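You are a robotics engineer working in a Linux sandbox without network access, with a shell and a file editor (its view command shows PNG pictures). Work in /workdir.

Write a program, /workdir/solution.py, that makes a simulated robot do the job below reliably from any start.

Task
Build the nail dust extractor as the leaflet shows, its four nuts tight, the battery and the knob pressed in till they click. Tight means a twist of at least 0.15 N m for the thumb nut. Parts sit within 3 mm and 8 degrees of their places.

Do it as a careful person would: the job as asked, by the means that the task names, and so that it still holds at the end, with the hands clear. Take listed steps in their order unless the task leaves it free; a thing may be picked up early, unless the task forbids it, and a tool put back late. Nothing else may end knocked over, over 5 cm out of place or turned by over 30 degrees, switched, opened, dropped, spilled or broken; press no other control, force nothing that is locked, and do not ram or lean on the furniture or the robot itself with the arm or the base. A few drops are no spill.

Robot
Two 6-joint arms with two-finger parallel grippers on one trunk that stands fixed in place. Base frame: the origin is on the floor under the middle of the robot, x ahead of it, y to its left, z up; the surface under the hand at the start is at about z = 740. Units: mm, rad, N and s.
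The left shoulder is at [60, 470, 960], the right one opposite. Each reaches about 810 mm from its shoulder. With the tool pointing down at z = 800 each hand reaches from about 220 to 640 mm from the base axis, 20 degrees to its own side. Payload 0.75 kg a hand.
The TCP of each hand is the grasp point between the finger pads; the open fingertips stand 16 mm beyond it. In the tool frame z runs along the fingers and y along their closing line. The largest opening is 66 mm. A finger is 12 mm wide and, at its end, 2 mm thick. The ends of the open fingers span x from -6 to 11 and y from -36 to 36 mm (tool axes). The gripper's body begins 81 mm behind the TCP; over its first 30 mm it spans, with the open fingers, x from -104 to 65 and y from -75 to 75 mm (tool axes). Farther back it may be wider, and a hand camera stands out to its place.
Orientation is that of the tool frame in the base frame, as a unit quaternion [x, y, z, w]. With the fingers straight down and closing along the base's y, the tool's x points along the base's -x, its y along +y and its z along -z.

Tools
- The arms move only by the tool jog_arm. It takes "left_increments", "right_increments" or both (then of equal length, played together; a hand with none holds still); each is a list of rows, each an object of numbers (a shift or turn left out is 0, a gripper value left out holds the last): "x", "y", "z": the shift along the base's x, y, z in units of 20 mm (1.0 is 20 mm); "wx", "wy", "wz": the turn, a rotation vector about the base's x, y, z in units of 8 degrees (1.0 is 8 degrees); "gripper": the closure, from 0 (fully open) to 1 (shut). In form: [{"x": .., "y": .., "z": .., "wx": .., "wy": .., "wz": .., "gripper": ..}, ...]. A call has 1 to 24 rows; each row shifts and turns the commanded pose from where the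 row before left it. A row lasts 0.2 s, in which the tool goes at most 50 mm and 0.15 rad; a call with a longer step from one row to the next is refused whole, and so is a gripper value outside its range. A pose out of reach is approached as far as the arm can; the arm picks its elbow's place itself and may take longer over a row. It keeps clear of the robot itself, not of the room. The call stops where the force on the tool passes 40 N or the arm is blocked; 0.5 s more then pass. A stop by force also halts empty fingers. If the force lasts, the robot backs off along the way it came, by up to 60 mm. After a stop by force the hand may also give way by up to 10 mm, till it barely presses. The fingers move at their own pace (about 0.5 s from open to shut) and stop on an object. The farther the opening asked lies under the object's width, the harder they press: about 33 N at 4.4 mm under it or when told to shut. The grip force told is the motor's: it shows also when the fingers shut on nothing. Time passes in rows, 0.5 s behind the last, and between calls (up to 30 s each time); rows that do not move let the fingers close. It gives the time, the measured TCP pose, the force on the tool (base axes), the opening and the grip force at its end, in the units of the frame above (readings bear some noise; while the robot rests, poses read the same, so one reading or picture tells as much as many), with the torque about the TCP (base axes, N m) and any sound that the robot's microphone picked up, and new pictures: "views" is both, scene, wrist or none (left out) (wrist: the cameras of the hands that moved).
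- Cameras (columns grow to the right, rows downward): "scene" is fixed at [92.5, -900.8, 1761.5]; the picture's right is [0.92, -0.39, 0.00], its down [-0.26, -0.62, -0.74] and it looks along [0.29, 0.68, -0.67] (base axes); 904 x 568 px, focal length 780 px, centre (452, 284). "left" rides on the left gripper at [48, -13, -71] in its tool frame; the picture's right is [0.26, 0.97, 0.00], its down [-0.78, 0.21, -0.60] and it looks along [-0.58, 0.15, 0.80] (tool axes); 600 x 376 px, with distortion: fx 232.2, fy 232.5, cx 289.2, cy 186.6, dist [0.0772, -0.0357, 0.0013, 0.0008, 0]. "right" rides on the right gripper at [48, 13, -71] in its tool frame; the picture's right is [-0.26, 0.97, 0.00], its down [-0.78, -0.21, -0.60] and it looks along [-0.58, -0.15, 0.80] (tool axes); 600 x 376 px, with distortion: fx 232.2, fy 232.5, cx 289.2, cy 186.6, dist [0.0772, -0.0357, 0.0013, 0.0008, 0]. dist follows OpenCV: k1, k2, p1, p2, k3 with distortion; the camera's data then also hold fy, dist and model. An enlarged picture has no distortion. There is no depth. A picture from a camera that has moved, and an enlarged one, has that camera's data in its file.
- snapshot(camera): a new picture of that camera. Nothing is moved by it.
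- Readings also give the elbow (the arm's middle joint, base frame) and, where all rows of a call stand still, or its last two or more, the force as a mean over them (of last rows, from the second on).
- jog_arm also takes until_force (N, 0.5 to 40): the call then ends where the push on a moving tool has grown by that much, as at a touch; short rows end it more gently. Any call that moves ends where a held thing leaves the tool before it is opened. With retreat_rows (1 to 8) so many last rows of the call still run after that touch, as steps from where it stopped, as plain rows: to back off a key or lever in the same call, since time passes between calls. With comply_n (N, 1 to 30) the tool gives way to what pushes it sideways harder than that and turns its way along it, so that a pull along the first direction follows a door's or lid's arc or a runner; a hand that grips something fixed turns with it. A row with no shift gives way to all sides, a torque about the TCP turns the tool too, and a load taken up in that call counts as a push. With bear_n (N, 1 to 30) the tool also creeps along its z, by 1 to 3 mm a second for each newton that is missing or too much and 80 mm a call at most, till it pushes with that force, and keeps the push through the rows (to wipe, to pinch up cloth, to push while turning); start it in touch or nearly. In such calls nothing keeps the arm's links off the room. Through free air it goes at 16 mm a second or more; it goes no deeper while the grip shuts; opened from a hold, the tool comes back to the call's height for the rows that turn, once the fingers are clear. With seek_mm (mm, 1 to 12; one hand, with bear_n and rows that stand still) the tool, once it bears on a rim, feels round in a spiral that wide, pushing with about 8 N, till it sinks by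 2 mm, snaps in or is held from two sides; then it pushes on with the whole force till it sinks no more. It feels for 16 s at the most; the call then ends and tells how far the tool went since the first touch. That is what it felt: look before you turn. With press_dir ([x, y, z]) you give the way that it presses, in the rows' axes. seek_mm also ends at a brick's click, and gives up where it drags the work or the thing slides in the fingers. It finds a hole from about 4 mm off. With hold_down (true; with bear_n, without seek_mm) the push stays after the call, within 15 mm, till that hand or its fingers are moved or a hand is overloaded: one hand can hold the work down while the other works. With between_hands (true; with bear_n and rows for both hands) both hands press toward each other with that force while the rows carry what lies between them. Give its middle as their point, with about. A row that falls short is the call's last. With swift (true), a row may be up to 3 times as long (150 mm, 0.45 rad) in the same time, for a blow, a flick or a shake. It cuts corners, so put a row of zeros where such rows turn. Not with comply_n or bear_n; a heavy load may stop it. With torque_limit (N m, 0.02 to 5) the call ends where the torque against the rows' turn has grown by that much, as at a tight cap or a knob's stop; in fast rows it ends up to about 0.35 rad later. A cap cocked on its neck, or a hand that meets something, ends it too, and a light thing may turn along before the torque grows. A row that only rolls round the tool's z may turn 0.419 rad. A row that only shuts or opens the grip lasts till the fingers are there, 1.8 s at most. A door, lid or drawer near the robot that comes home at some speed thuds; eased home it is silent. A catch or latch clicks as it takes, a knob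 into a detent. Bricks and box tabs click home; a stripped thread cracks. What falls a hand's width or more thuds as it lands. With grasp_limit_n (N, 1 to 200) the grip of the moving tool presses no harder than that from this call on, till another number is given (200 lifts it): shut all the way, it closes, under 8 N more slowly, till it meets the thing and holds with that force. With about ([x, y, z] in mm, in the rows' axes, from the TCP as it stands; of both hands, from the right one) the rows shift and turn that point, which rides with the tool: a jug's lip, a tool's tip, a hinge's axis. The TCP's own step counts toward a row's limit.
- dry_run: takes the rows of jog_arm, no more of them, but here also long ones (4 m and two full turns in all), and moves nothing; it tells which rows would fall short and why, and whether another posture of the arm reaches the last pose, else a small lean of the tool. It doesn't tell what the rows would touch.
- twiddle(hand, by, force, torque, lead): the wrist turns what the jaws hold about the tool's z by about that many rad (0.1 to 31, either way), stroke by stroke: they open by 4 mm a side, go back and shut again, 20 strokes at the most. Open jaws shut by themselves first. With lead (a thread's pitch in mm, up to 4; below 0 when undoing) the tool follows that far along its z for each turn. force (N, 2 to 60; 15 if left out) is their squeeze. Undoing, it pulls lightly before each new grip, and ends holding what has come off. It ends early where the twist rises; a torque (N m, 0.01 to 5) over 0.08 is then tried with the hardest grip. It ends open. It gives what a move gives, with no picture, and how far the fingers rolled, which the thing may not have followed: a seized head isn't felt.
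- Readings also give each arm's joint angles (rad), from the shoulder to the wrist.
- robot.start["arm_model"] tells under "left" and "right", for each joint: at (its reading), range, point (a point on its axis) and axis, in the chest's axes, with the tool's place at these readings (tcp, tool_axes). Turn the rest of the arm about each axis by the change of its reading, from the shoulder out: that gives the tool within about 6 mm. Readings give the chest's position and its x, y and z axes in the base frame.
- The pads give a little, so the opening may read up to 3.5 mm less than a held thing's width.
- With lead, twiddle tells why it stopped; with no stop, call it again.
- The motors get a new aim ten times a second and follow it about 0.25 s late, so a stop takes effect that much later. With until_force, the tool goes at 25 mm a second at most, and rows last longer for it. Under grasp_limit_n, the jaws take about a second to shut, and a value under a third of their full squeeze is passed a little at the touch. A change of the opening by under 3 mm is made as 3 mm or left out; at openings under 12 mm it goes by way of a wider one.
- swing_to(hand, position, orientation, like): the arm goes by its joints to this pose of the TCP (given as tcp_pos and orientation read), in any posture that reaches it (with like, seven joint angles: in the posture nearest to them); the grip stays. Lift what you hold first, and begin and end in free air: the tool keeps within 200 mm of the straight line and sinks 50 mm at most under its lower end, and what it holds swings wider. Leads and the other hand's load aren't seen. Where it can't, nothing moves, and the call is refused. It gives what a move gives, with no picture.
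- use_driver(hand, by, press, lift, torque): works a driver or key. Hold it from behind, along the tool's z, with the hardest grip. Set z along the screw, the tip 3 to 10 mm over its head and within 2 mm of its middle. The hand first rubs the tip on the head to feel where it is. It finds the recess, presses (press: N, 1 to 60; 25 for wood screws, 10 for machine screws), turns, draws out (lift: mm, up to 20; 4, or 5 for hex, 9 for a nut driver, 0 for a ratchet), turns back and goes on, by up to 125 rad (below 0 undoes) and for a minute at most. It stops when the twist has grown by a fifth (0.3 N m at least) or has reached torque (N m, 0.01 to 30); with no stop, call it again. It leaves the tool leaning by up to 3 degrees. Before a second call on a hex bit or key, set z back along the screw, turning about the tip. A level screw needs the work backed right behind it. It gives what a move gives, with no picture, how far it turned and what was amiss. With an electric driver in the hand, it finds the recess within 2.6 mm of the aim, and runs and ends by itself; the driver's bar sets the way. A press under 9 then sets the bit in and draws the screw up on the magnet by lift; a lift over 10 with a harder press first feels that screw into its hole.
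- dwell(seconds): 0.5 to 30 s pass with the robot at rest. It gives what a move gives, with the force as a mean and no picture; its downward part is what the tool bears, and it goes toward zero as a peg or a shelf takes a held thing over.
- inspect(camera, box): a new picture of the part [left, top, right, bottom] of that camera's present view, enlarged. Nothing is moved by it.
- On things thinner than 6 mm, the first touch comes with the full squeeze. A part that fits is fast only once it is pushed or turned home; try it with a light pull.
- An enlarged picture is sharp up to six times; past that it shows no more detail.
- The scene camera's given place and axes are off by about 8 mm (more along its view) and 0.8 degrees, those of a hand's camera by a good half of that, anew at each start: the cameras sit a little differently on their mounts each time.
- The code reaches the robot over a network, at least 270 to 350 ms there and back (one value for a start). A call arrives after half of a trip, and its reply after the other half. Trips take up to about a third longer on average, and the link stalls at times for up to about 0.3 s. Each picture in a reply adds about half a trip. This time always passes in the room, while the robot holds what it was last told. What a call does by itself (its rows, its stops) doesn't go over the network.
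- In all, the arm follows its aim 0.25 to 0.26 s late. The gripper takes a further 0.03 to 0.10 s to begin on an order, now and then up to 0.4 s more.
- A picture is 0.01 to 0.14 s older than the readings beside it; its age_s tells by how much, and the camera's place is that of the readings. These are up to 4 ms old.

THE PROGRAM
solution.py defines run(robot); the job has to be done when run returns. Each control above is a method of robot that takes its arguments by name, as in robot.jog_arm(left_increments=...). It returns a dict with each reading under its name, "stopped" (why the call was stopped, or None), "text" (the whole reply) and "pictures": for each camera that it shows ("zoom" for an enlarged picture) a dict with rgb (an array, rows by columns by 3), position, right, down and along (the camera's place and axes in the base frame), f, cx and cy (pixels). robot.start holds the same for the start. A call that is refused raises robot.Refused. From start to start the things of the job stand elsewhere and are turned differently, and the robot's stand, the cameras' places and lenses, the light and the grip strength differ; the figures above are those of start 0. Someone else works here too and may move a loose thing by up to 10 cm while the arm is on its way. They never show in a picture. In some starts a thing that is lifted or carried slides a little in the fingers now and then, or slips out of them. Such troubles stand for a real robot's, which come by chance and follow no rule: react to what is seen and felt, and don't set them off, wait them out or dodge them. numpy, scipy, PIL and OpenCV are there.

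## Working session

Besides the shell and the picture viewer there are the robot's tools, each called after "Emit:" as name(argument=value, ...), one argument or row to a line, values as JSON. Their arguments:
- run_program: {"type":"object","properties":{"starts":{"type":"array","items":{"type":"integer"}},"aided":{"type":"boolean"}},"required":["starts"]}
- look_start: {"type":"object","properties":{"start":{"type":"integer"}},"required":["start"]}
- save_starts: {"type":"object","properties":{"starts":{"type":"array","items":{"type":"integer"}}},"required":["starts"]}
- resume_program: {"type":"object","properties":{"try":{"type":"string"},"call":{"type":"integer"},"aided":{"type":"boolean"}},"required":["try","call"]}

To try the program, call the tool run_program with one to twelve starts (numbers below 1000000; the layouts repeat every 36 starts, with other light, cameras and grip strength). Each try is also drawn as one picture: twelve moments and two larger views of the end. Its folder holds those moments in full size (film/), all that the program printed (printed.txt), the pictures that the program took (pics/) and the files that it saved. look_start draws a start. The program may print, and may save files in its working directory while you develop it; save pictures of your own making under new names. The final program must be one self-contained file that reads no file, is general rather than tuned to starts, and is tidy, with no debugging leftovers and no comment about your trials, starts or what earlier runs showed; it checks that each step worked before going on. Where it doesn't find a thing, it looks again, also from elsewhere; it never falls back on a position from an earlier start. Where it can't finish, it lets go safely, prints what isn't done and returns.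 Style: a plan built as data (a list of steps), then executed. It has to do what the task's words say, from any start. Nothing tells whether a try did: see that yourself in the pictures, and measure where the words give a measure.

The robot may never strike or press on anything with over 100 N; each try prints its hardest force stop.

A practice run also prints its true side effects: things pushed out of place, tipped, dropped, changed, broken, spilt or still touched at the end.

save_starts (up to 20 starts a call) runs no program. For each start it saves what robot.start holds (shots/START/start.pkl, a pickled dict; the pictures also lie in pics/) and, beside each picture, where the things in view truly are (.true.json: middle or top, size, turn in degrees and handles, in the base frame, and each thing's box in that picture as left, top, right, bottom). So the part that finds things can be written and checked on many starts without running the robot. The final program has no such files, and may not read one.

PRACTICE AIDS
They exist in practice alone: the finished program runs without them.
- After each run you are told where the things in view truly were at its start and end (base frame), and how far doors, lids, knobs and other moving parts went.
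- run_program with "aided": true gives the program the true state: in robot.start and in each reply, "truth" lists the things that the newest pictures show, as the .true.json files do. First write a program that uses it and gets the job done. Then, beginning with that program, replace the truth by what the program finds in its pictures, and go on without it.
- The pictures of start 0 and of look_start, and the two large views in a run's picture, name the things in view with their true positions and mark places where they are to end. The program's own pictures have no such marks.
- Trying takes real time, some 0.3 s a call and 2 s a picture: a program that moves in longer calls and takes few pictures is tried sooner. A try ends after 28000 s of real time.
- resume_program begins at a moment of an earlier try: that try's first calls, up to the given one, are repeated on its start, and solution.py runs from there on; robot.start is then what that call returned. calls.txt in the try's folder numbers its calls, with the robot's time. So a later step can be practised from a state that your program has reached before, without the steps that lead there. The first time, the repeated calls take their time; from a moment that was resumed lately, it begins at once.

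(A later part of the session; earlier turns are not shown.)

```bash
cd /workdir && cat src/j_worker.py src/k_builder.py
```

```text
# ---------------------------------------------------------------- handling

class Worker:
    """Takes parts up and puts them down."""

    def __init__(self, robot):
        self.bench = Bench(robot)
        self.finder = Finder(self.bench)
        self.shunned, self.lost, self.held = [], {}, None

    @property
    def planner(self):
        return Planner(self.bench, self.shunned)

    def lose(self, thing, why=""):
        """Notes that it is no longer known where a part is."""
        self.bench.things.remove(thing)
        self.lost[thing.kind] = thing
        for arm in self.bench.arms:
            arm.load = None if arm.load is thing else arm.load
        return Trouble("the %s %s" % (thing.kind.name, why))

    def find_again(self, kind):
        """Looks for a lost part under the place where it last was, then around that, and then everywhere."""
        bench, thing = self.bench, self.lost.pop(kind, None)
        if thing and self.finder.missing(kind):
            spot = bench.landing(thing)
            self.finder.follow_up(spot, kind)
            self.finder.search([kind], spot, 150, 110)
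        for _ in range(2):
            if not bench.loose(kind):
                self.finder.search([kind], bench.middle, 700, 110)

    def among_parts(self, view, but=None):
        """The view with the fitted parts and the hand's load known to stand in its way, but for one part."""
        things = [thing for thing in self.bench.things if thing.seated and thing is not but]
        view = view.behind((solid, thing.pose) for thing in things for solid in thing.kind.shape.solids)
        return view.behind((solid, view.tool @ view.grip) for solid in view.load.kind.shape.solids) if view.load not in (None, but) else view

    def close_view(self, arm, thing, place, margin):
        kind = thing.kind
        view = arm.zoom(carry(place, kind.middle + (kind.corners - kind.middle) * (1 + margin / kind.radius)), 2)
        return self.among_parts(view, thing).behind((solid, self.bench.housing) for solid in HOUSING.solids)

    def check_place(self, arm, thing):
        """Makes sure from above that a part still lies where it did, and tells its place more exactly."""
        view = self.close_view(arm, thing, thing.pose, 10)
        tilt = 0.3 if thing.kind.radius < 15 else 1
        doubt = spread([2, 2, 0.8], [tilt, tilt, 2])
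        fit = refit([view], thing.kind, thing.pose, doubt, Fit.WIDE)
        if fit.quality < 0.65:
            fit = max((refit([view], thing.kind, shifted(thing.pose, 3 * shift), doubt, Fit.WIDE) for shift in [UP, -UP, *compass(6)]),
                      key=lambda fit: fit.support)
        if fit.quality < 0.5:
            raise self.lose(thing, "isn't where it was")
        thing.pose = fit.pose

    def check_hold(self, arm):
        """Makes sure by the fingers' gap that a part is still in the hand."""
        arm.load.pose = arm.tool @ arm.grip
        if arm.gap < arm.width - 5:
            raise self.lose(arm.load, "has left the hand")

    def check_load(self, arm):
        """Finds out how a part sits in the hand, as it may have slid or swung between the fingers; tells how clearly."""
        self.check_hold(arm)
        kind = arm.load.kind
        view = self.close_view(arm, arm.load, arm.load.pose, 10)
        view.tinted = kind is not SPACER
        guess, doubt = view.tool @ arm.grip, spread([1.2, 1.2, 0.7], 1.5)
        fit = refit([view], kind, guess, doubt)
        slips = [nudged(guess, np.r_[-drop * UP, swing * view.tool[:3, 1]], carry(view.tool, FINGERTIP - 4 * UP))
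                 for drop, swing in itertools.product((0, 3, 6), (0, -0.15, 0.15))]
        slid = max((refit([view], kind, slip, doubt * 3, Fit.WIDE) for slip in slips), key=lambda fit: fit.support)
        fit = slid if slid.support > 1.15 * fit.support else fit
        if fit.quality < 0.42:
            raise Trouble("the %s doesn't sit right in the hand" % kind.name)
        arm.grip, arm.load.pose = inverse(view.tool) @ fit.pose, fit.pose
        return fit.quality

    def take(self, how):
        arm, thing = how.arm, how.thing
        arm.open_to(how.opening)
        self.bench.travel(arm, raised(thing.pose @ how.grip, 40))
        self.check_place(arm, thing)
        tool = thing.pose @ how.grip
        self.shunned.append(tool)
        arm.descend(tool, 1.0)
        arm.open_to(0, grasp_limit_n=thing.kind.squeeze)
        if not how.width - 5 < arm.gap < how.span + 2.5:
            raise self.lose(thing, "isn't between the fingers")
        arm.load, arm.width, self.held = thing, how.width, (thing.pose, tool)
        arm.grip = shifted(inverse(how.grip), (inverse(arm.tool) @ tool)[:3, 3] * [1, 0, 1])
        arm.rise(40)
        self.check_hold(arm)

    def let_go(self, arm, rise, play=6):
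        arm.relieve()
        arm.load.pose = arm.tool @ arm.grip
        arm.open_to(max(arm.width, arm.gap) + play)
        arm.load = None
        arm.rise(rise)

    def set_down(self, arm, place, tool):
        """Puts what a hand holds down by touch, about at this place and with the hand turned so."""
        skin = arm.load.kind.skin
        tool = raised(tool, carry(place, skin)[:, 2].min() - carry(tool @ arm.grip, skin)[:, 2].min())
        self.bench.travel(arm, raised(tool, 40))
        self.check_hold(arm)
        arm.descend(raised(tool, 12), 3)
        arm.sink(tool[2, 3] - 6, 2.5, 3)
        arm.sink(tool[2, 3] + 3, 2.5, 8)
        self.let_go(arm, 40)

    def relay(self, how):
        """Puts a part down on its way, and sees how it has come to lie."""
        thing = how.thing
        self.set_down(how.arm, how.goal, how.goal @ how.grip)
        self.lose(thing)
        self.find_again(thing.kind)

    def clear_hands(self):
        """Gets the hands into free air, and puts back what they hold."""
        for arm in self.bench.arms:
            if arm.load:
                with contextlib.suppress(Trouble):
                    self.check_hold(arm)
            if arm not in self.bench.away:
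                if not arm.load and arm.reading("grasp_force") > 2:
                    arm.open_to(arm.gap + 10)
                arm.rise(40)
            if arm.load:
                thing = arm.load
                self.set_down(arm, *self.held)
                self.lose(thing)

    def housing_from(self, arm):
        """The housing's pose as it shows from here, unless the hand's load hides too much of it."""
        fit = Fit([self.among_parts(arm.look())], HOUSING, self.bench.housing, spread([1.5, 1.5, 0.5], [0.1, 0.1, 0.4]), Fit.FINE)
        if fit.count < 80:
            return self.bench.housing
        if fit.quality < 0.35:
            raise Trouble("the housing isn't where it was")
        return fit.pose

    def locate_housing(self):
        """Looks where the housing now stands."""
        bench, eyes = self.bench, []
        for _ in range(3):
            arm, tool = bench.vantage(carry(bench.housing, HOUSING_MIDDLE + 95 * UP), 250, eyes)
            bench.travel(arm, tool)
            view, doubt = arm.look(), spread([4, 4, 0.7], [0.15, 0.15, 2])
            fit = Fit([self.among_parts(view)], HOUSING, bench.housing, doubt)
            if fit.quality < 0.6:
                yaws = yaw_of(bench.housing) + np.radians(np.arange(-42, 43, 3))
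                guesses = search([view], HOUSING, grid(bench.housing[:3, 3], 120, 120, 6), yaws, 6)
                fit = max([fit] + [Fit([view], HOUSING, guess, doubt) for _, guess in guesses], key=lambda fit: fit.support)
            if fit.quality > 0.42:
                if np.abs(carry(fit.pose, HOUSING_CORNERS) - carry(bench.housing, HOUSING_CORNERS))[:, :2].max() > 0.8:
                    bench.move_housing(fit.pose)
                return
            eyes.append(view.eye)
        raise Trouble("the housing isn't to be seen")

    def set_aside(self, thing, spot, distance):
        how = self.planner.aside(thing, spot, distance)
        if not how:
            raise Trouble("the %s can't be got out of the way" % thing.kind.name)
        self.take(how)
        self.relay(how)

    def shift_housing(self, steps):
        """Draws the open housing nearer, if these steps need that."""
        bench = self.bench
        shift, others = housing_shift(bench, steps)
        if not shift.any():
            return
        for thing in others:
            self.set_aside(thing, carry(bench.housing, HOUSING_MIDDLE) + shift, 190)
        arm, tool, thickness = self.planner.wall_grip(shift)
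        arm.open_to(thickness + 12)
        bench.travel(arm, raised(tool, 30))
        arm.descend(tool, 1.5)
        arm.open_to(0, grasp_limit_n=30)
        if abs(arm.gap - thickness + 0.5) > 2.7:
            raise Trouble("the housing's wall isn't between the fingers")
        arm.drag(shift)
        bench.move_housing(shifted(bench.housing, shift))
        arm.open_to(thickness + 12)
        arm.rise(30)
        self.locate_housing()


# ---------------------------------------------------------------- the job

class Step:
    """One line of the plan: which kind of part goes where in the housing's frame, and what is then done to it.

    mouth: the height at which the part meets its guides. low: the height at which it is let go, if not in its seat.
    rests: the height to which it slides from there. play: by how much the fingers open to let it go.
    """

    def __init__(self, kind, place, yaw=0.0, mouth=POST_TOP, low=None, rests=None, play=6, then=None):
        self.kind, self.seat, self.mouth, self.play, self.then = kind, flat(place, yaw), mouth, play, then
        self.low = low or place[2]
        self.rests = rests or self.low
        self.rise = max(mouth + 22, POST_TOP + 15) - self.low

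    def at(self, height):
        return raised(self.seat, height - self.seat[2, 3])

    def next_carry(self, planner):
        bench = planner.bench
        return planner.next_carry(bench.loose(self.kind), self.kind.alike(bench.housing @ self.at(self.low)), self.rise, self.play)

    def effort(self, bench, housing):
        """How awkward the seat is for the hands with the housing standing so."""
        grips = Grips(self.kind, np.eye(4))
        puts = np.array(self.kind.alike(housing @ self.at(self.low)))[:2, None] @ grips.poses
        return min(9, *((strain(arm, puts, self.rise) + grips.costs).min() for arm in bench.arms))

    def __str__(self):
        return "the %s at %.0f, %.0f" % (self.kind.name, *self.seat[:2, 3])


PLAN = [
    *[Step(DAMPER, (x, y, FLOOR), low=79, rests=FLOOR) for x, y in POSTS],
    Step(FAN, (0, 0, 18.5)),
    *[Step(SPACER, (x, y, 43.5), low=79, rests=43.5) for x, y in POSTS],
    Step(FRAME, (0, 0, 53.5)),
    *[Step(CASSETTE, (0, y, 55.5), mouth=65.5) for y in (26.7, -26.7)],
    Step(GRILLE, (0, 0, 76.5)),
    *[Step(NUT, (x, y, 78.4), low=83.4, then="tighten") for x, y in POSTS],
    Step(KNOB, (-42, -108, 48), mouth=56, low=50, then="press"),
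    Step(BATTERY, (59.5, -108, 21.5), mouth=DECK, low=37.5, rests=34.5, play=4, then="press"),
    Step(REST, (105, 0, WALL_TOP), yaw=np.pi / 2, mouth=87),
]
PITCH = 0.8
FIRM_TWIST = 0.22  # N m: what the task asks for, and the wrist's own friction on top


class Builder(Worker):
    """Does the steps of the plan."""
    TRIES = 6
    delivered = None  # the last step whose part has been over its seat

    def persist(self, name, action, recovery):
        """Tries an action several times, with a recovery after each failure."""
        for attempt in range(self.TRIES):
            try:
                if attempt:
                    recovery()
                return action()
            except (Trouble, self.bench.arms[0].robot.Refused) as trouble:
                print("%s: %s" % (name, trouble))
        raise Trouble("%s failed %d times" % (name, self.TRIES))

    def prepare(self):
        self.persist("the calibration", lambda: calibrate(self.bench), self.clear_hands)
        self.persist("the survey", self.finder.survey, self.clear_hands)

    def do(self, step):
        self.persist(step, lambda: self.complete(step), lambda: self.recover(step))

    def complete(self, step):
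        thing = self.part_at(step) or self.fit(step)
        if step.then and not thing.fast:
            getattr(self, step.then)(step, thing)
            self.locate_housing()

    def recover(self, step):
        """Frees the hands, and finds out where the housing stands and whether the step's part is in its seat."""
        self.clear_hands()
        self.locate_housing()
        thing = self.part_at(step)
        if thing and not self.shows_seated(thing):
            self.lose(thing)
        elif not thing and self.delivered is step and self.finder.missing(step.kind):
            for height in {step.rests, step.seat[2, 3]}:
                thing = Thing(step.kind, self.bench.housing @ step.at(height))
                if self.shows_seated(thing):
                    thing.seated = True
                    return self.bench.things.append(thing)

    def shows_seated(self, thing):
        """Looks at a part from where it shows best."""
        arm, tool = self.bench.vantage(carry(thing.pose, 2.3 * thing.kind.middle), 150 + 1.5 * thing.kind.radius, but=[thing])
        self.bench.travel(arm, tool)
        return self.sighted(arm, thing, thing.pose) is not None

    def part_at(self, step):
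        """The part that is in a step's seat, if any."""
        seat = (self.bench.housing @ step.seat)[:2, 3]
        return next((thing for thing in self.bench.things
                     if thing.kind is step.kind and thing.seated and np.linalg.norm(thing.pose[:2, 3] - seat) < 10), None)

    def make_room(self, step):
        """Moves what keeps the hands from a part: its nearest neighbour, or else the housing while that is open."""
        bench = self.bench
        thing = bench.loose(step.kind)[0]
        others = [other for other in bench.things if not other.seated and other is not thing]
        nearest = min(others, key=lambda other: np.linalg.norm(other.middle - thing.middle) - other.kind.radius, default=None)
        if hindrance(bench, thing) < 9:
            if nearest and np.linalg.norm(nearest.middle - thing.middle) < nearest.kind.radius + 130:
                self.set_aside(nearest, thing.middle, 150)
        elif bench.loose(GRILLE):
            self.shift_housing(PLAN[PLAN.index(step):])

    def fetch(self, step):
        """Gets a part into a hand that can take it to its seat."""
        self.find_again(step.kind)
        if step is PLAN[0] or step.kind is GRILLE:
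            self.shift_housing(PLAN[PLAN.index(step):])
        for _ in range(5):
            if not self.bench.loose(step.kind):
                raise Trouble("no such part is to be seen")
            how = step.next_carry(self.planner)
            if not how:
                self.make_room(step)
                how = step.next_carry(self.planner)
            if not how:
                raise self.lose(self.bench.loose(step.kind)[0], "can't be got to its place")
            self.take(how)
            if how.stop is None:
                return how
            self.relay(how)
        raise Trouble("it doesn't get within reach")

    def fit(self, step):
        if step.kind.radius > 60:
            self.locate_housing()
        how = self.fetch(step)
        arm, thing, goal = how.arm, how.thing, inverse(self.bench.housing) @ how.goal
        self.check_load(arm)
        for miss in [np.zeros(3), np.zeros(3), *compass(4)]:
            self.bench.travel(arm, raised(self.bench.housing @ goal @ inverse(arm.grip), step.rise))
            clearness = self.check_load(arm)
            place, self.delivered = self.housing_from(arm) @ goal, step
            if self.insert(arm, shifted(place, miss), step.mouth - step.low, clearness):
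                break
            arm.rise(step.rise)
        else:
            raise Trouble("it doesn't go in")
        self.let_go(arm, step.rise, step.play)
        thing.pose = raised(place, step.rests - step.low)
        if self.sighted(arm, thing, thing.pose) is None and not self.shows_seated(thing):
            raise self.lose(thing, "doesn't show in its seat")
        thing.pose, thing.seated, self.shunned = self.bench.housing @ raised(goal, step.rests - step.low), True, []
        return thing

    def insert(self, arm, place, depth, clearness):
        """Lowers a part into its guides, which begin so far above the place; tells whether it got there."""
        tool = place @ inverse(arm.grip)
        level, leeway = tool[2, 3], np.clip(depth / 2, 2.5, 4.5)
        arm.descend(raised(tool, depth + 2.5), 0.6)
        if np.hypot(*arm.error[:2]) > 1.3:
            return False
        for radius in (2, 3.5, 5, None):
            if arm.sink(level + max(0, depth - 6), 2.5, 6):
                arm.sink(level - 2, 4, 6)
            if arm.tool[2, 3] < level + leeway or not radius:
                break
            arm.wiggle(radius)
        if arm.tool[2, 3] > level + leeway or self.check_load(arm) < 0.72 * clearness:
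            return False
        return arm.load.pose[2, 3] < place[2, 3] + leeway + 1 and tilt_of(arm.load.pose) < 0.15

    def sighted(self, arm, thing, place):
        """A part's pose as it shows from here; None if it doesn't show at this place."""
        view = self.close_view(arm, thing, place, 8)
        view.tinted = thing.kind not in (SPACER, KNOB)
        fit = refit([view], thing.kind, place, spread([1, 1, 2], 1), Fit.WIDE)
        miss = twist_between(place, fit.pose, carry(place, thing.kind.middle))
        near = np.hypot(*miss[:2]) < 3 and abs(miss[2]) < (6.5 if thing.kind is BATTERY else 3)
        return fit.pose if fit.quality > 0.5 and near and np.linalg.norm(miss[3:5]) < 0.12 else None

    def tighten(self, step, nut):
        """Runs a nut down stroke by stroke, till it has stood up to a firm twist from two grips running."""
        arm, grips = self.planner.stroke(nut)
        place, looked, firm = nut.pose, -np.inf, 0
        arm.open_to(36)
        self.bench.travel(arm, raised(pose(nut.pose[:3, 3]) @ grips[0], 12))
        while firm < 2:
            carefully = nut.turned > 30
            if carefully or nut.turned > looked + 6:
                place, looked = self.sighted(arm, nut, pose(place[:3, 3])), nut.turned
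                if place is None:
                    raise Trouble("it doesn't show on its post")
            if nut.turned > 70:
                raise Trouble("it doesn't get tight")
            tools = [pose(place[:3, 3] - i * TURN_STEP * PITCH / (2 * np.pi) * UP) @ grip for i, grip in enumerate(grips)]
            done, tight = self.turn(arm, tools, 4 * (nut.turned < 4), 2 - firm if carefully else 0)
            place = raised(place, tools[done][2, 3] - tools[0][2, 3])
            nut.pose = raised(nut.pose, place[2, 3] - nut.pose[2, 3])
            nut.turned, firm = nut.turned + done * TURN_STEP, (firm + 1) * tight
        nut.fast = True
        arm.rise(30)

    def turn(self, arm, tools, lower, proofs):
        """One stroke through these poses, aimed so much lower to bear on the nut.

        It ends at so many firm twists, if any are asked for. Tells how far it got, and whether it ended so.
        """
        arm.dip(tools[0])
        arm.open_to(0, grasp_limit_n=40 if proofs else NUT.squeeze)
        if abs(arm.gap - 21) > 2.5:
            raise Trouble("it isn't between the fingers")
        done, twists, tight = 0, [], False
        while done < len(tools) - 1 and not tight:
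            piece = tools[done + 1:done + 3 if proofs else None]
            arm.follow([raised(tool, -lower) for tool in piece])
            done += len(piece)
            twists.append(arm.twist)
            tight = 0 < proofs <= sum(twist > FIRM_TWIST for twist in twists) + (twists[-1] > 1.5 * FIRM_TWIST)
        arm.open_to(36)
        arm.play([arm.reachable(tool) + arm.HOVER for tool in tools[done::-1]])
        return done, tight

    def press(self, step, thing):
        """Presses on a part's middle with the shut fingertips, harder and harder till it clicks."""
        top, stroke = carry(thing.pose, 2 * thing.kind.middle), (self.bench.housing @ step.seat)[2, 3] - thing.pose[2, 3]
        outwards = [heading(top - arm.chain.shoulder) for arm in self.bench.arms]
        arm, tool = self.planner.fingertips_at(top, outwards, 0, stroke * UP, [thing])
        arm.open_to(0, grasp_limit_n=10)
        self.bench.travel(arm, raised(tool, 30))
        arm.descend(raised(tool, 8))
        arm.clicked, force = False, 6
        arm.sink(tool[2, 3] + stroke - 3, 1.5, 3)
        while not arm.clicked and force < 36:
            level = arm.tool[2, 3]
            arm.bear(force)
            force += 2.5 * (level - arm.tool[2, 3] < 0.7)
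        thing.pose, thing.fast = raised(thing.pose, np.clip(arm.tool[2, 3] - tool[2, 3], stroke, 0)), arm.clicked
        arm.bear(0)
        arm.rise(30)
        if not thing.fast:
            raise Trouble("it doesn't click")

    def finish(self):
        """Leaves the hands empty and clear of the work."""
        for _ in range(2):
            with contextlib.suppress(Trouble):
                self.clear_hands()
                for arm in self.bench.arms:
                    self.bench.park(arm)
                return
        for arm in self.bench.arms:
            with contextlib.suppress(Trouble):
                if arm.load:
                    arm.sink(TABLE, 4, 3)
                    self.let_go(arm, 60)


def run(robot):
    builder, steps = Builder(robot), list(PLAN)
    try:
        builder.prepare()
        while steps:
            builder.do(steps[0])
            steps.pop(0)
    except (Trouble, robot.Refused) as trouble:
        print("Stopped, as %s. Not done:" % trouble, "; ".join(map(str, steps)))
    builder.finish()
```

```bash
cd /workdir && cat dev/build.py dev/x_log.py dev/x_full.py; python dev/build.py harness x_log x_full && python -c "import solution"
```

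```text
import sys,glob
s=''.join(open(f).read() for f in sorted(glob.glob('/workdir/src/*.py')))
for f in sys.argv[1:]: s+='\n\n'+open(f'/workdir/dev/{f}.py').read()
compile(s,'solution.py','exec'); open('/workdir/solution.py','w').write(s)
cv2.setNumThreads(1)
def wrap(cls,name,before=None,after=None):
    f=getattr(cls,name)
    def g(self,*a,**k):
        if before: before(self,*a,**k)
        r=f(self,*a,**k)
        if after: after(self,r,*a,**k)
        return r
    setattr(cls,name,g)
def lean_of(T): return np.degrees(np.arccos(-T[2,2].clip(-1,1)))
wrap(Worker,'take',lambda s,how: log(' TAKE',how.thing.kind.name,how.thing.pose[:3,3],'tilt %.0f'%np.degrees(tilt_of(how.thing.pose)),how.arm.side,'lean %.0f->%.0f'%(lean_of(how.thing.pose@how.grip),lean_of(how.goal@how.grip)),'cost %.1f'%how.cost,'skew' if how.span>how.width else '',how.stop is None or how.stop[:3,3],'call',PX.n),
     lambda s,r,how: log('   gap',how.arm.gap,how.arm.reading('grasp_force')))
_Fit=Fit.__init__; LASTFIT=[None]
def _fit(s,*a,**k):
    _Fit(s,*a,**k); LASTFIT[0]=s
Fit.__init__=_fit
wrap(Worker,'housing_from',None,lambda s,r,arm: log('   housing q%.2f'%LASTFIT[0].quality,LASTFIT[0].count,twist_between(s.bench.housing,r,(arm.tool)[:3,3])*DEG))
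wrap(Bench,'move_housing',lambda s,p: s.things and s.__dict__.get('real') is s and log('   MOVE_HOUSING q%.2f'%LASTFIT[0].quality,twist_between(s.housing,p,s.housing[:3,3])*DEG))
wrap(Worker,'check_load',None,lambda s,r,arm: log('   load q%.2f'%r,'tilt %.1f'%np.degrees(tilt_of(arm.load.pose))))
wrap(Builder,'insert',None,lambda s,r,arm,place,depth,c: log('   insert',r,'over %.1f'%((arm.tool@arm.grip)[2,3]-place[2,3]),'err',arm.error*DEG,'push %.1f'%arm.push,'call',PX.n))
wrap(Builder,'sighted',None,lambda s,r,arm,th,pl: log('   sighted' if r is not None else '   NOT SIGHTED','q%.2f'%LASTFIT[0].quality,LASTFIT[0].count,twist_between(pl,LASTFIT[0].pose,th.middle)*DEG,'call',PX.n))
wrap(Planner,'stroke',None,lambda s,r,nut: log(' STROKE',r[0].side,len(r[1]),'lean %.0f'%lean_of(r[1][0]),'D %.0f'%np.linalg.norm((nut.middle-r[0].chain.shoulder)[:2])))
wrap(Planner,'fingertips_at',None,lambda s,r,*a: log(' POKE',r[0].side,'lean %.0f'%lean_of(r[1])))
wrap(Arm,'drag',lambda s,sh: log(' PULL',sh,'gap',s.gap,'call',PX.n))
wrap(Builder,'recover',lambda s,st: log(' RECOVER call',PX.n))
wrap(Finder,'examine',None,lambda s,r,spot,kinds: log(' EX',PX.n,spot,[k.name for k in kinds],r and (r.kind.name,r.pose[:3,3],'tilt %.0f'%np.degrees(tilt_of(r.pose)))))
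wrap(Finder,'search',lambda s,kinds,near,reach,h: any(s.missing(k) for k in kinds) and log(' SEARCH',PX.n,[k.name for k in kinds if s.missing(k)],reach))
wrap(Arm,'bear',None,lambda s,r,f: log('   bear',f,'err',s.error*DEG,'z %.1f'%s.tool[2,3],'F',np.array(s.reading('ft_force'))))
_Tr=Trouble.__init__
def _trouble(s,*a):
    _Tr(s,*a); log(' TROUBLE',*a,'call',PX.n)
Trouble.__init__=_trouble
TW=[]
_tw=Arm.twist
def _twist(s):
    t=_tw.fget(s); TW.append((t,s.error)); return t
Arm.twist=property(_twist)
def _turned(s,r,arm,tools,lo,c):
    log('   turn',PX.n,r,'z%.1f'%(tools[0][2,3]-TABLE),'tw',[int(100*t) for t,_ in TW],'maxerr',np.abs([e[:3] for _,e in TW]).max(0),'end',TW[-1][1][:3]); TW.clear()
wrap(Builder,'turn',None,_turned)
def do_steps(P,w,steps):
    for i in steps:
        log('STEP',i,PLAN[i],'call',P.n,'real %.0f cpu %.0f'%(time.time()-T0,time.process_time())); w.bench.real=w.bench
        w.do(PLAN[i]); del w.bench.real; checkpoint(P,w,'%02d'%(i+1))
T0=time.time()
wrap(Arm,'wiggle',lambda s,r: log('   wiggle',r,'z %.1f'%s.tool[2,3],'err',s.error*DEG,'push %.1f'%s.push))
def _dipped(s,r,goal): log('   dip',PX.n,s.error[:3])
wrap(Arm,'dip',None,_dipped)
wrap(Arm,'descend',None,lambda s,r,g,t=0: log('   down',PX.n,s.error*DEG,'push %.1f'%s.push))
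def main(P):
    w=Builder(P); w.prepare(); checkpoint(P,w,'00'); TRACE[0]=1
    log('housing',w.bench.housing[:3,3],np.degrees(yaw_of(w.bench.housing)),'props',len(w.bench.props),'things',len(w.bench.things))
    failed=[]
    for part in (range(13),[13],[14],[15],[16],[17],[18],[19]):
        if failed and failed[0]==0 and part[0]<17: continue
        try: do_steps(P,w,part)
        except Exception:
            log(traceback.format_exc()); failed.append(part[0]); w.bench.__dict__.pop('real',None)
            try: w.clear_hands()
            except Trouble: pass
    print('FAILED %s'%failed if failed else 'DONE')
    w.finish(); log('END real %.0f cpu %.0f'%(time.time()-T0,time.process_time()))
```

```bash
cd /workdir && cp -r src src_033 && cat src/h_finder.py src/i_planner.py | head -c 29500
```

```text
def around(middle, half):
    return np.array([middle + half * np.array([x, y, 0]) for x in (-1, 1) for y in (-1, 1)])


def stride_of(views, kind, place):
    """The size in pixels of the smallest detail worth fitting."""
    scale = min(view.focal[0] / view.depth(place[:3, 3]) for view in views)
    return float(np.clip(scale * kind.shape.step / 3.5, 1, 2.5))


def evidence(fit, kind):
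    """Grows with the length of the edges that the pictures bear out, and shrinks with that of the others."""
    return (fit.support - 0.45 * fit.count) * kind.shape.step


def refit(views, kind, guess, doubt, blurs=Fit.NEAR):
    return Fit(views, kind.shape, guess, doubt, blurs, stride=stride_of(views, kind, guess))


def rivals_at(view, spot, kinds, reach):
    """The best fits near a spot of these kinds of parts, in the ways that they may lie, each with its kind."""
    rivals = []
    for kind in kinds:
        places = grid(spot - 7 * UP, reach, reach, kind.shape.step * 1.5)
        for stance in sorted(kind.stances + kind.leanings, key=lambda stance: not is_level(stance)):
            if not is_level(stance) and any(fit.quality > 0.72 and is_level(fit.pose) for fit, other in rivals if other is kind):
                break
            span = 2 * np.pi / ((kind.turns or 99) if is_level(stance) else 1)
            doubt = spread([3, 3, 5], [1.5, 1.5, 8] if is_level(stance) and not kind.turns else [6, 6, 8])
            guesses = search([view], kind.shape, places, np.arange(0, span, 0.13 if kind.turns else 0.26), 4, 3, stance)
            fits = [refit([view], kind, guess, doubt, Fit.WIDE) for _, guess in guesses]
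            rivals += [(fit, kind) for fit in sorted(fits, key=lambda fit: -evidence(fit, kind))[:2] if fit.quality > 0.38]
    return sorted(rivals, key=lambda rival: -evidence(*rival))[:8]


def settled(views, kind, guess):
    """The fit to several views; a level one, unless a tilted one is clearly better."""
    fit = refit(views, kind, guess, spread([4, 4, 6], 8), Fit.WIDE)
    middle, upright = carry(fit.pose, kind.middle), fit.pose[:3, np.abs(fit.pose[2, :3]).argmax()]
    if not kind.turns and abs(fit.pose[2, 2]) < 0.7:
        level = flat(middle, heading(fit.pose[:3, 2])) @ pose(axes=kind.stances[1][:3, :3]) @ pose(-kind.middle)
    else:
        level = nudged(fit.pose, np.r_[0, 0, 0, np.cross(upright * np.sign(upright[2]), UP)], middle)
    level = refit(views, kind, level, spread(3, [0.05, 0.05, 5]))
    for joint in fit, level:
        singles = [refit([view], kind, joint.pose, spread(1, 0.2)) for view in views]
        joint.support, joint.count = sum(single.support for single in singles), sum(single.count for single in singles)
    return level if level.support > 0.96 * fit.support else fit


def verdict(views, rivals):
    """The rival that the views bear out best. A part is taken to stand upright unless they clearly tell otherwise."""
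    def weight(rival):
        return evidence(*rival) * (1.0 if is_upright(rival[0].pose) else 0.85)
    return max(((settled(views, kind, fit.pose), kind) for fit, kind in rivals), key=weight)


class Finder:
    """Finds the parts on the table."""
    GOOD = 0.52

    def __init__(self, bench):
        self.bench = bench

    def missing(self, kind):
        return KIT[kind] - sum(thing.kind is kind for thing in self.bench.things)

    def unexplained(self, eye, spot, kind):
        """Where a part lies that shows in line with a spot on the table; None if what is known explains it."""
        bench = self.bench
        ray = spot + np.outer(np.arange(108, -7, -3), (eye - spot) / (eye - spot)[2])
        if not bench.in_sight(eye, spot[None], {*bench.props, *bench.things} - {"leaflet"}).all() or any(
                np.linalg.norm(ray - thing.middle, axis=1).min() < thing.kind.radius + 7
                for thing in bench.things if kind.colour and thing.kind.colour == kind.colour):
            return None
        blocked = np.flatnonzero(bench.room(ray[:-2], MATS, 4) < 3)
        spot = ray[max(0, blocked[0] - 2)] if len(blocked) else spot
        return spot if (np.abs(spot - bench.middle - [35, -20, 0])[:2] < [310, 600]).all() else None

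    def colour_clues(self, views, colour):
        clues = []
        for view in views:
            for name, pixel, area in view.patches():
                spot = view.on_level(pixel, TABLE + 12)
                if name == colour and PATCH_AREAS[name][0] < area < PATCH_AREAS[name][1]:
                    clues.append((area * min(1, (380 / np.linalg.norm(spot - view.eye)) ** 6), view.eye, spot[0]))
        spots, weights = np.reshape([clue[2] for clue in clues], (-1, 3)), np.array([clue[0] for clue in clues])
        for _, eye, spot in clues:
            near = np.linalg.norm(spots - spot, axis=1) < 0.4 * np.sqrt(PATCH_AREAS[colour][1])
            yield weights[near].sum(), eye, weights[near] @ spots[near] / weights[near].sum()

    def edge_clues(self, views, kind):
        free = grid(self.bench.middle + [0, -20, 10], 200, 560, 9)
        free = free[self.bench.room(free, MATS, 15, 0) > 14]
        for view in views:
            spots = free[view.shows(free) & (np.linalg.norm(free - view.eye, axis=1) < 430)]
            if len(spots):
                score, place = search([view], kind.shape, spots, np.radians(np.arange(0, 180, 10)), 1, 3)[0]
                yield score, view.eye, place[:3, 3] + 4 * UP

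    def examine(self, spot, kinds):
        """Looks at a spot from two sides; gives the part of these kinds that lies there, if any."""
        radius = max(kind.radius for kind in kinds)
        first, arm = self.close_up(spot, radius, 18 + 0.45 * radius)
        rivals = rivals_at(first, spot, kinds, 10 + 0.45 * radius)
        if not rivals:
            return None
        fit, kind = rivals[0]
        second, _ = self.close_up(carry(fit.pose, kind.middle), kind.radius, 22, [first.eye], [arm])
        fit, kind = verdict([first, second], rivals)
        return Thing(kind, fit.pose) if fit.quality > self.GOOD else None

    def close_up(self, spot, radius, margin, unlike=(), arms=None):
        arm, tool = self.bench.vantage(spot, 165 + 1.9 * radius, unlike, arms)
        self.bench.travel(arm, tool)
        return arm.zoom(around(spot, radius + margin)), arm

    def gather(self, views, kinds, height):
        """Follows up what these views show of the missing parts, up to a height above the table."""
        for kind in kinds:
            if not self.missing(kind):
                continue
            clues = self.colour_clues(views, kind.colour) if kind.colour else self.edge_clues(views, kind)
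            tried = []
            for _, eye, spot in sorted(clues, key=lambda clue: -clue[0]):
                if not self.missing(kind) or len(tried) >= KIT[kind] + 6:
                    break
                spot = self.unexplained(eye, spot, kind)
                if spot is not None and spot[2] < TABLE + height and all(
                        np.linalg.norm(spot - other) > 8 + 0.4 * kind.radius for other in tried):
                    tried.append(spot)
                    self.follow_up(spot, kind)

    def follow_up(self, spot, kind):
        kinds = [other for other in KIT if other is kind or kind.colour and other.colour == kind.colour and self.missing(other)]
        try:
            thing = self.examine(spot, kinds)
        except Stopped:
            raise
        except Trouble:
            return
        if thing and self.bench.room(thing.middle[None], MATS, ground=0).min() > 2:
            self.bench.things.append(thing)

    def survey(self):
        """The first look over the table."""
        bench = self.bench
        views = list(sweep(bench, work_space(bench, 15), 50))
        bench.props.update(find_props(bench, views))
        spots = work_space(bench, 15)
        for view in views:
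            spots = spots[~(shows_well(view, spots) & bench.in_sight(view.eye, spots, MATS))]
        self.gather([*views, *sweep(bench, spots, 25)], KIT, 15)
        for _ in range(2):
            self.search(KIT, bench.middle, 700, 15)

    def search(self, kinds, near, reach, height):
        """Looks for the missing parts of these kinds within reach of a place."""
        if any(self.missing(kind) for kind in kinds):
            spots = work_space(self.bench, height)
            spots = spots[np.linalg.norm((spots - near)[:, :2], axis=1) < reach]
            self.gather(list(sweep(self.bench, spots, len(spots) // 80)), kinds, height)


# ---------------------------------------------------------------- grips

LEANS = np.radians(np.arange(-40, 51, 5))
TURN_STEP = 0.13


def pinch(turn, middle, tip):
    """The tool pose, turned so, in which the pads cross the upright through the origin at one height, with their tips at another."""
    return shifted(turn, middle * UP - carry(turn, FINGERTIP + UP * (middle - tip) / turn[2, 2]))


def upright_grip(kind, turn, gap=0.0):
    tip = kind.lowest + 5 * abs(turn[2, 0]) + gap / 2 * abs(turn[2, 1])
    return pinch(turn, max(tip + 1.5, (kind.lowest + kind.highest) / 2), tip)


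def low_grip(height, depth, turn, gap=0.0):
    """The tips reach so deep below the middle of something this high, as far as the table lets them."""
    tip = max(height / 2 + depth * turn[2, 2], 1.2 + 5 * abs(turn[2, 0]) + gap / 2 * abs(turn[2, 1]))
    return pinch(turn, max(tip + 1, height / 2), tip)


def square_grips(kind, extent, sides, upright):
    """Grips that hold a part as it lies: tool pose, width held, room needed between the fingers, and cost."""
    for (yaw, width, length), lean in itertools.product(sides, LEANS):
        turn = hand_pose((0, 0, 0), yaw, lean)
        for grip, cost in [(upright_grip(kind, turn), 0)] if upright else [(low_grip(extent[2], 3.5, turn), 0),
                                                                           (low_grip(extent[2], 1, turn), 0.6)]:
            for offset in (0, 22, -22, 44, -44):
                if not offset or abs(offset) < length / 2 - 17:
                    yield shifted(grip, carry(flat((0, 0, 0), yaw), [offset, 0, 0])), width, width, cost + abs(offset) / 45


def skew_grips(kind, extent, sides):
    """Grips that meet a block askew. They reach farther, but are good only for bringing it nearer."""
    for (yaw, width, length), lean, skew, roll in itertools.product(sides, LEANS[::2], np.arange(-3, 4) * 0.17, np.arange(-3, 4) * 0.12):
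        span = (width / np.cos(skew) + (14 + 18 * abs(np.tan(lean))) * abs(np.tan(skew))) / np.cos(roll)
        grip = low_grip(extent[2], 5, hand_pose((0, 0, 0), yaw + skew, lean) @ pose(axes=spin([roll, 0, 0])), span + 7)
        if (skew or roll) and span < 59 and carry(grip, FINGERTIP)[2] + width / 2 * abs(grip[2, 1]) < extent[2] - 4:
            for offset in (0, 20 - length / 2, length / 2 - 20):
                yield (shifted(grip, carry(flat((0, 0, 0), yaw), [offset, 0, 0])), width, span,
                       1 + 3 * abs(skew) + 5 * abs(roll) + abs(offset) / 60)


@functools.lru_cache(64)
def grips_for(kind, extent, upright, skew):
    if kind.handle and upright:
        sides = [(yaw, kind.width, 0) for yaw in np.arange(24) * np.pi / 12]
    elif upright:
        sides = [(yaw, kind.width, min(extent[0], 83 if kind is FRAME else 200)) for yaw in (0, np.pi)]
    else:
        sides = [(i * np.pi / 2, extent[1 - i % 2], extent[i % 2]) for i in range(4)
                 if extent[1 - i % 2] < 50 and (kind.turns or i % 2 == 0)]
    rows = list(square_grips(kind, extent, sides, upright))
    if skew and kind.turns and max(extent[1:]) < 50:
        rows += skew_grips(kind, extent, sides)
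    return [np.array(column) for column in zip(*rows)] or [np.zeros((0, 4, 4)), *np.zeros((3, 0))]


class Grips:
    """The tool poses in a part's frame by which it can be taken as it lies."""

    def __init__(self, kind, place, skew=False):
        axis = np.abs(place[2, :3]).argmax()
        up, along = np.eye(3)[axis] * np.sign(place[2, axis]), np.eye(3)[2 if axis == 0 else 0]
        if not kind.turns and not is_level(place):
            up, along = place[2, :3], unit(UP - place[2, 2] * place[2, :3])
        axes = np.column_stack([along, np.cross(up, along), up])
        extent = tuple(round(kind.extent(direction), 1) for direction in axes.T)
        poses, self.widths, self.spans, self.costs = grips_for(kind, extent, bool(up[2] > 0.99), skew)
        self.poses = pose(kind.middle - up * extent[2] / 2, axes) @ poses

    def only(self, chosen):
        grips = copy.copy(self)
        grips.__dict__ = {name: values[chosen] for name, values in vars(self).items()}
        return grips


def stances_near(kind, place):
    """The stances that one carry can give a part that lies so, and that don't take it farther from upright.

    Each comes with the poses, in the part's frame there, from which it falls into that stance when it is let go.
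    """
    tilt = tilt_of(place)
    for stance in kind.stances:
        if tilt - 2.2 < tilt_of(stance) < min(tilt + 0.7, 2.2):
            releases = [np.eye(4)] if abs(tilt_of(stance) - tilt) < 0.38 else [inverse(stance) @ raised(stance, 2)]
            if kind.leanings and is_upright(stance) and not is_upright(place):
                releases = [raised(kind.leanings[0], 1.5)]
                releases += [releases[0] @ pose(2 * kind.middle, spin([0, np.pi, 0]))] * kind.reversible
            yield stance, releases


def strain(arm, tools, rise):
    """How awkward each of these tool poses is for an arm; infinite where it plainly can't take them.

    The arm is least exact when it is stretched out, and when the hand is in line with the forearm.
    """
    fingers = tools[..., :3, 2]
    wrists = tools[..., :3, 3] - arm.chain.LINKS[5, 2] * fingers - arm.chain.shoulder
    stretch, out = np.linalg.norm(wrists, axis=-1), np.linalg.norm(wrists[..., :2], axis=-1)
    outwards = (tools[..., :2, :3] * (wrists[..., :2] / out[..., None])[..., None]).sum(-2)
    slope = np.arctan2(wrists[..., 2], out) - np.arccos(np.minimum(stretch / 606, 1))
    bend = np.arccos(np.clip(outwards[..., 2] * np.cos(slope) + fingers[..., 2] * np.sin(slope), -1, 1))
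    lean = np.arccos(np.clip(-fingers[..., 2], -1, 1))
    cost = 2.5 * lean ** 2 + 0.8 * lean + 0.25 * (1 + outwards[..., 0])
    for excess in (lean - 0.7) / 0.12, (stretch - 560) / 45, (stretch - 585) / 10, (0.62 - bend) / 0.18:
        cost += np.maximum(excess, 0) ** 2
    stretch = np.maximum(stretch, np.linalg.norm(wrists + rise * UP, axis=-1))
    return np.where((stretch < 600) & (lean < 0.92) & (bend > 0.2) & (np.abs(tools[..., 2, 1]) < 0.4), cost, np.inf)


def cheapest(costs):
    """The indices of the finite costs, the lowest first."""
    return zip(*np.unravel_index(np.argsort(costs, axis=None)[:np.isfinite(costs).sum()], costs.shape))


class Carry:
    """One way to take a part somewhere. If that isn't its last carry, stop is the pose that it comes to rest in."""

    def __init__(self, thing, arm, grips, index, opening, goal, cost):
        self.thing, self.arm, self.opening, self.goal, self.cost = thing, arm, opening, goal, cost
        self.grip, self.width, self.span = grips.poses[index], grips.widths[index], grips.spans[index]
        self.stop = None


class Planner:
    """Chooses arms, grips, and places to put a part down on its way."""
    REGRIP = 1.5

    def __init__(self, bench, shunned=()):
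        """shunned: tool poses at which a grip has failed."""
        self.bench, self.shunned = bench, shunned
        self.known = {}

    def crowding(self, arm, tool, gap, rise, but):
        """The cost of how little room the hand has as it comes down to a pose from so far above; infinite if too little."""
        key = (arm.side, gap, rise, (tool.round(2) + 0.0).tobytes())
            reached = all(arm.posture(raised(tool, height)) is not None for height in (0, rise, -12))
            self.known[key] = self.tightness(tool, gap, but) if reached else np.inf

    def tightness(self, tool, gap, but):
        skin, least = hand_skin(gap), 7
        points, need = carry(tool, skin), np.clip(0.07 * (16 - skin[:, 2]) - 3, -3, 8)
        if (points[:, 2] - TABLE < need + 8 * (skin[:, 2] < -20)).any():
            return np.inf
        for height in (0, 8, 20, 40):
            room = self.bench.room(points + height * UP, but, 12, -100)
            if (room < np.maximum(need + 2, 1.0)).any():
                return np.inf
            least = min(least, room.min()) if height else least
        return (7 - least) / 4

    def opening(self, arm, tool, span, thing):
        """The cost of how little room the fingers have to come down on a part, and how far to open them."""
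        wide, narrow = min(span + 13, 66), min(span + 7, 66)
        cost = self.crowding(arm, tool, wide, 40, [thing])
        return (cost, wide) if cost < 0.3 else min((cost, wide), (0.3 + self.crowding(arm, tool, narrow, 40, [thing]), narrow))

    def take_costs(self, grips, place):
        """For each arm, the cost of taking a part that lies so by each grip."""
        tools = place @ grips.poses
        costs = np.array([0.6 * strain(arm, tools, 40) + 0.1 * (arm in self.bench.away) for arm in self.bench.arms]) + grips.costs
        for tool in self.shunned:
            costs += 1.5 * (np.linalg.norm(tools[:, :3, 3] - tool[:3, 3], axis=1) < 30) * (tools[:, :3, 1] @ tool[:3, 1]) ** 4
        return costs

    def lying(self, thing):
        """A part's pose, but no lower than what it lies on."""
        foot = thing.middle[2] - thing.kind.extent(thing.pose[2, :3]) / 2
        return raised(thing.pose, np.clip(self.bench.support(thing.middle, 0) - foot, 0, 4) * is_level(thing.pose))

    def takes(self, thing, grips, count):
        """The cost for each arm of so many of the easiest grips; the others cost infinitely much."""
        place = self.lying(thing)
        costs = self.take_costs(grips, place)
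        kept = np.full(costs.shape, np.inf)
        for a, grip in cheapest(costs):
            kept[a, grip] = costs[a, grip] + self.opening(self.bench.arms[a], place @ grips.poses[grip], grips.spans[grip], thing)[0]
            if np.isfinite(kept).sum() == count:
                break
        return kept

    def direct(self, thing, place, grips, goals, rise, play):
        """The easiest carry from a place to one of the goals, where the fingers open by play; None if there is none."""
        puts, best = np.array(goals)[:, None] @ grips.poses, None
        costs = self.take_costs(grips, place)[:, None] + [strain(arm, puts, rise) for arm in self.bench.arms]
        for a, goal, grip in cheapest(costs):
            arm, cost, limit = self.bench.arms[a], costs[a, goal, grip], best.cost - 0.2 if best else np.inf
            if cost > limit:
                break
            crowding, opening = self.opening(arm, place @ grips.poses[grip], grips.spans[grip], thing)
            if cost + crowding < limit:
                cost += crowding + self.crowding(arm, puts[goal, grip], grips.spans[grip] + play, rise, [thing])
                best = Carry(thing, arm, grips, grip, opening, goals[goal], cost) if cost < limit else best
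        return best

    def resting_places(self, thing, stance):
        """For each free spot, the poses in which a part can lie there in this stance."""
        bench, half = self.bench, np.abs(stance[:3, :3]) @ thing.kind.size / 2
        floor = grid([*bench.middle[:2], TABLE], 320, 480, 4)
        free = [(bench.room(floor + level * UP, [thing], 8) > 5.5) & (floor[:, 0] > bench.middle[0] - 180) for level in (6, 14, 22, 30)]
        outline = np.array(list(itertools.product(*(np.linspace(-h, h, int(h / 3) + 2) for h in np.maximum(half[:2], 14)), [0])))
        turns = np.array([flat((0, 0, 0), yaw) for yaw in np.arange(24) * np.pi / 12])
        outlines = outline @ turns[:, :3, :3].transpose(0, 2, 1) - floor[0]
        for spot in grid([*bench.middle[:2], 0], 175, 350, 25):
            spot[2] = bench.support(spot, 2 * half[:2].min())
            level, cells = int(spot[2] - TABLE) // 8, np.rint((outlines + spot) / 4).astype(int) @ [1, 161, 0]
            clear = (free[level][cells] & free[level + 1][cells]).all(1)
            if clear.any():
                yield pose(spot) @ turns[clear] @ stance

    def stops(self, thing, grips, takes, goals, rise, play):
        """Places to put a part down, each with a lower bound of its route's cost and the pose to let go in."""
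        arms, kind = self.bench.arms, thing.kind
        for stance, releases in stances_near(kind, thing.pose):
            onward, any_yaw = Grips(kind, stance), not kind.turns and is_upright(stance)
            puts = np.array(goals[:1] if any_yaw else goals)[:, None] @ onward.poses
            costs, ends = np.array([strain(arm, puts, rise) for arm in arms]), np.full((2, len(onward.poses)), np.inf)
            totals = ((a, grip, costs[a, goal, grip] + onward.costs[grip]
                       + self.crowding(arms[a], puts[goal, grip], onward.spans[grip] + play, rise, [thing]))
                      for a, goal, grip in cheapest(costs))
            for a, grip, total in itertools.islice((row for row in totals if row[2] < np.inf), 100):
                ends[a, grip] = min(ends[a, grip], total)
            tools, ends = onward.poses[np.isfinite(ends).any(0)], ends[:, np.isfinite(ends).any(0)]
            for places in self.resting_places(thing, stance) if ends.size else ():
                second = (np.array([0.6 * strain(arm, places[:, None] @ tools, 40) for arm in arms]) + ends[:, None]).min((0, 2))
                for release in releases:
                    first = np.array([strain(arm, (places @ release)[:, None] @ grips.poses, 40) for arm in arms]) + takes[:, None]
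                    costs = self.REGRIP + 0.6 * first.min((0, 2)) + (second.min() if any_yaw else second)
                    yield from ((costs[i], places[i], places[i] @ release) for i in np.argsort(costs)[:2])

    def route(self, thing, goals, rise, play):
        """The first carry of the easiest way to one of the goals, with at most one stop; None if there is none."""
        start = self.lying(thing)
        best = self.direct(thing, start, Grips(thing.kind, start), goals, rise, play)
        if best and best.cost < self.REGRIP + 0.8:
            return best
        grips = Grips(thing.kind, start, skew=True)
        takes = self.takes(thing, grips, 240)
        grips, takes = grips.only(np.isfinite(takes).any(0)), takes[:, np.isfinite(takes).any(0)]
        stops = sorted(self.stops(thing, grips, takes, goals, rise, play), key=lambda stop: stop[0]) if takes.size else []
        for bound, place, release in stops[:120]:
            if bound + 0.2 > (best.cost if best else 50):
                break
            first = self.direct(thing, start, grips, [release], 40, 6)
            second = first and self.direct(thing, place, Grips(thing.kind, place), goals, rise, play)
            if second and (not best or self.REGRIP + 0.6 * first.cost + second.cost < best.cost):
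                best, first.stop, first.cost = first, place, self.REGRIP + 0.6 * first.cost + second.cost
        return best

    def aside(self, thing, spot=(0, 0, 0), distance=0):
        """The first carry to some place that the hands get at easily, at a distance from a spot; None if there is none."""
        def effort(places):
            return min(self.take_costs(Grips(thing.kind, place), place).min() for place in places[::6]) + abs(
                places[0, 1, 3] - self.bench.middle[1]) / 500
        spots = [places for places in self.resting_places(thing, np.eye(4))
                 if np.linalg.norm(places[0, :2, 3] - spot[:2]) > distance + thing.kind.radius]
        goals = [place for places in sorted(spots, key=effort)[:24:4] for place in places[::2]]
        how = self.route(thing, goals, 40, 6) if goals else None
        if how and how.stop is None:
            how.stop = how.goal
        return how

    def next_carry(self, things, goals, rise, play):
        """What to do first to get one of these like parts to one of the goals; None if there is nothing.

        A part that lies on the housing comes first, and then the easiest.
        """
        def cost_of(thing):
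            how = self.direct(thing, self.lying(thing), Grips(thing.kind, thing.pose), goals, rise, play)
            return thing.middle[2] < TABLE + 40, how.cost if how else np.inf
        for thing in sorted(things, key=cost_of):
            how = self.route(thing, goals, rise, play)
            if not how and not (is_upright(thing.pose) and self.takes(thing, Grips(thing.kind, thing.pose), 5).min() < 0.8):
                how = self.aside(thing)
            if how:
                return how
        return None

    def stroke(self, nut):
        """The arm that best turns a nut, and its grips on the nut along one clockwise stroke."""
        def suits(tool):
            return arm.easy_posture(tool) is not None and strain(arm, tool, 12) + self.crowding(arm, tool, 36, 12, [nut]) < 5

        options, centre = [], pose(nut.pose[:3, 3])
        for arm, lean in itertools.product(self.bench.arms, LEANS[LEANS >= 0]):
            grips = [raised(upright_grip(NUT, hand_pose((0, 0, 0), heading(nut.middle - arm.chain.shoulder), lean)), 1.5)]
            while len(grips) < 24 and suits(centre @ grips[0]) and suits(centre @ grips[-1]):
                grips = [flat((0, 0, 0), TURN_STEP) @ grips[0], *grips, flat((0, 0, 0), -TURN_STEP) @ grips[-1]]
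            options.append((len(grips) * TURN_STEP - 2.5 * lean, arm, grips[1:-1]))
        _, arm, grips = max(options, key=lambda option: option[0])
        if len(grips) < 5:
            raise Trouble("no hand can turn the nut")
        return arm, grips

    def fingertips_at(self, point, yaws, gap, travel, but):
        """The arm that best brings its fingertips to a point and moves them on from there, and its pose."""
        tools = np.array([hand_pose((0, 0, 0), yaw, lean) for yaw, lean in itertools.product(yaws, LEANS)])
        tools = np.array([shifted(tool, point - carry(tool, FINGERTIP + [4 * np.sign(round(-tool[2, 0], 1)), 0, 0])) for tool in tools])
        costs = np.array([strain(arm, tools, 30) + strain(arm, pose(travel) @ tools, 30) for arm in self.bench.arms])
        for a, i in cheapest(costs):
            arm = self.bench.arms[a]
            if max(self.crowding(arm, shifted(tools[i], way), gap, 30, but) for way in (0 * UP, travel * UP)) < np.inf:
                return arm, tools[i]
        raise Trouble("no fingertips get to %.0f, %.0f" % tuple(point[:2]))

    def wall_grip(self, shift):
        """The arm and the pose that best draw the housing along by a wall, in line with its middle, and that wall's thickness."""
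        housing = self.bench.housing
        along = unit(shift) @ housing[:3, :3]
        axis = np.abs(along).argmax()
        wall, thickness = (105, 54) if axis == 0 and along[0] > 0 else (80 * np.sign(along[axis]), 3.7)
        point = HOUSING_MIDDLE + along * (wall - HOUSING_MIDDLE[axis]) / along[axis]
        point[1 - axis], point[2] = np.clip(point[1 - axis], -32, 32), WALL_TOP - 10
        yaws = yaw_of(housing) + np.pi / 2 * np.array([1 - axis, 3 - axis])
        return *self.fingertips_at(carry(housing, point), yaws, thickness + 12, shift, []), thickness


def imagined(bench, shift, things):
    """A bench to think things through on, with the housing shifted and only these parts."""
    bench = copy.copy(bench)
    bench.props, bench.things = dict(bench.props), [copy.copy(thing) for thing in things]
    bench.move_housing(shifted(bench.housing, shift))
    return bench


def hindrance(bench, thing, shift=0 * UP, kinds=()):
    """How hard a part would be to take with the housing shifted, and with only these kinds of other parts around."""
    others = [other for other in bench.things if other is not thing and other.kind in kinds and not other.seated]
    bench = imagined(bench, shift, [thing, *others])
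    return min(9, Planner(bench).takes(bench.things[0], Grips(thing.kind, thing.pose, skew=True), 12).min())


def dead_ends(bench, steps, shift, in_the_way):
    """For how many of these steps' large parts there would be no way to the seat, with the housing shifted."""
    bench, count = imagined(bench, shift, [thing for thing in bench.things if thing not in in_the_way or thing.kind.turns]), 0
    for step in steps:
        things, how = bench.loose(step.kind), None
        if things and step.kind.turns:
            for _ in range(3):
                how = step.next_carry(Planner(bench))
                if not how or how.stop is None:
                    break
                how.thing.pose = how.stop
            count += not how or how.stop is not None or how.cost > 8
        for thing in [how.thing] if how else things[:1]:
            thing.pose, thing.seated = bench.housing @ step.seat, True
    return count


def housing_shift(bench, steps):
    """The move towards the robot that best frees the parts behind the housing and brings these steps' seats within reach.

    It comes with the parts that are in its way.
    """
    def gap(thing, shift):
        skin = carry(inverse(bench.housing) @ pose(-shift) @ thing.pose, thing.kind.skin)
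        return np.abs(skin - HOUSING_MIDDLE)[:, :2].max(1).min() - 108

    def option(shift):
        housing = shifted(bench.housing, shift)
        in_the_way = [thing for thing in near if gap(thing, s
```

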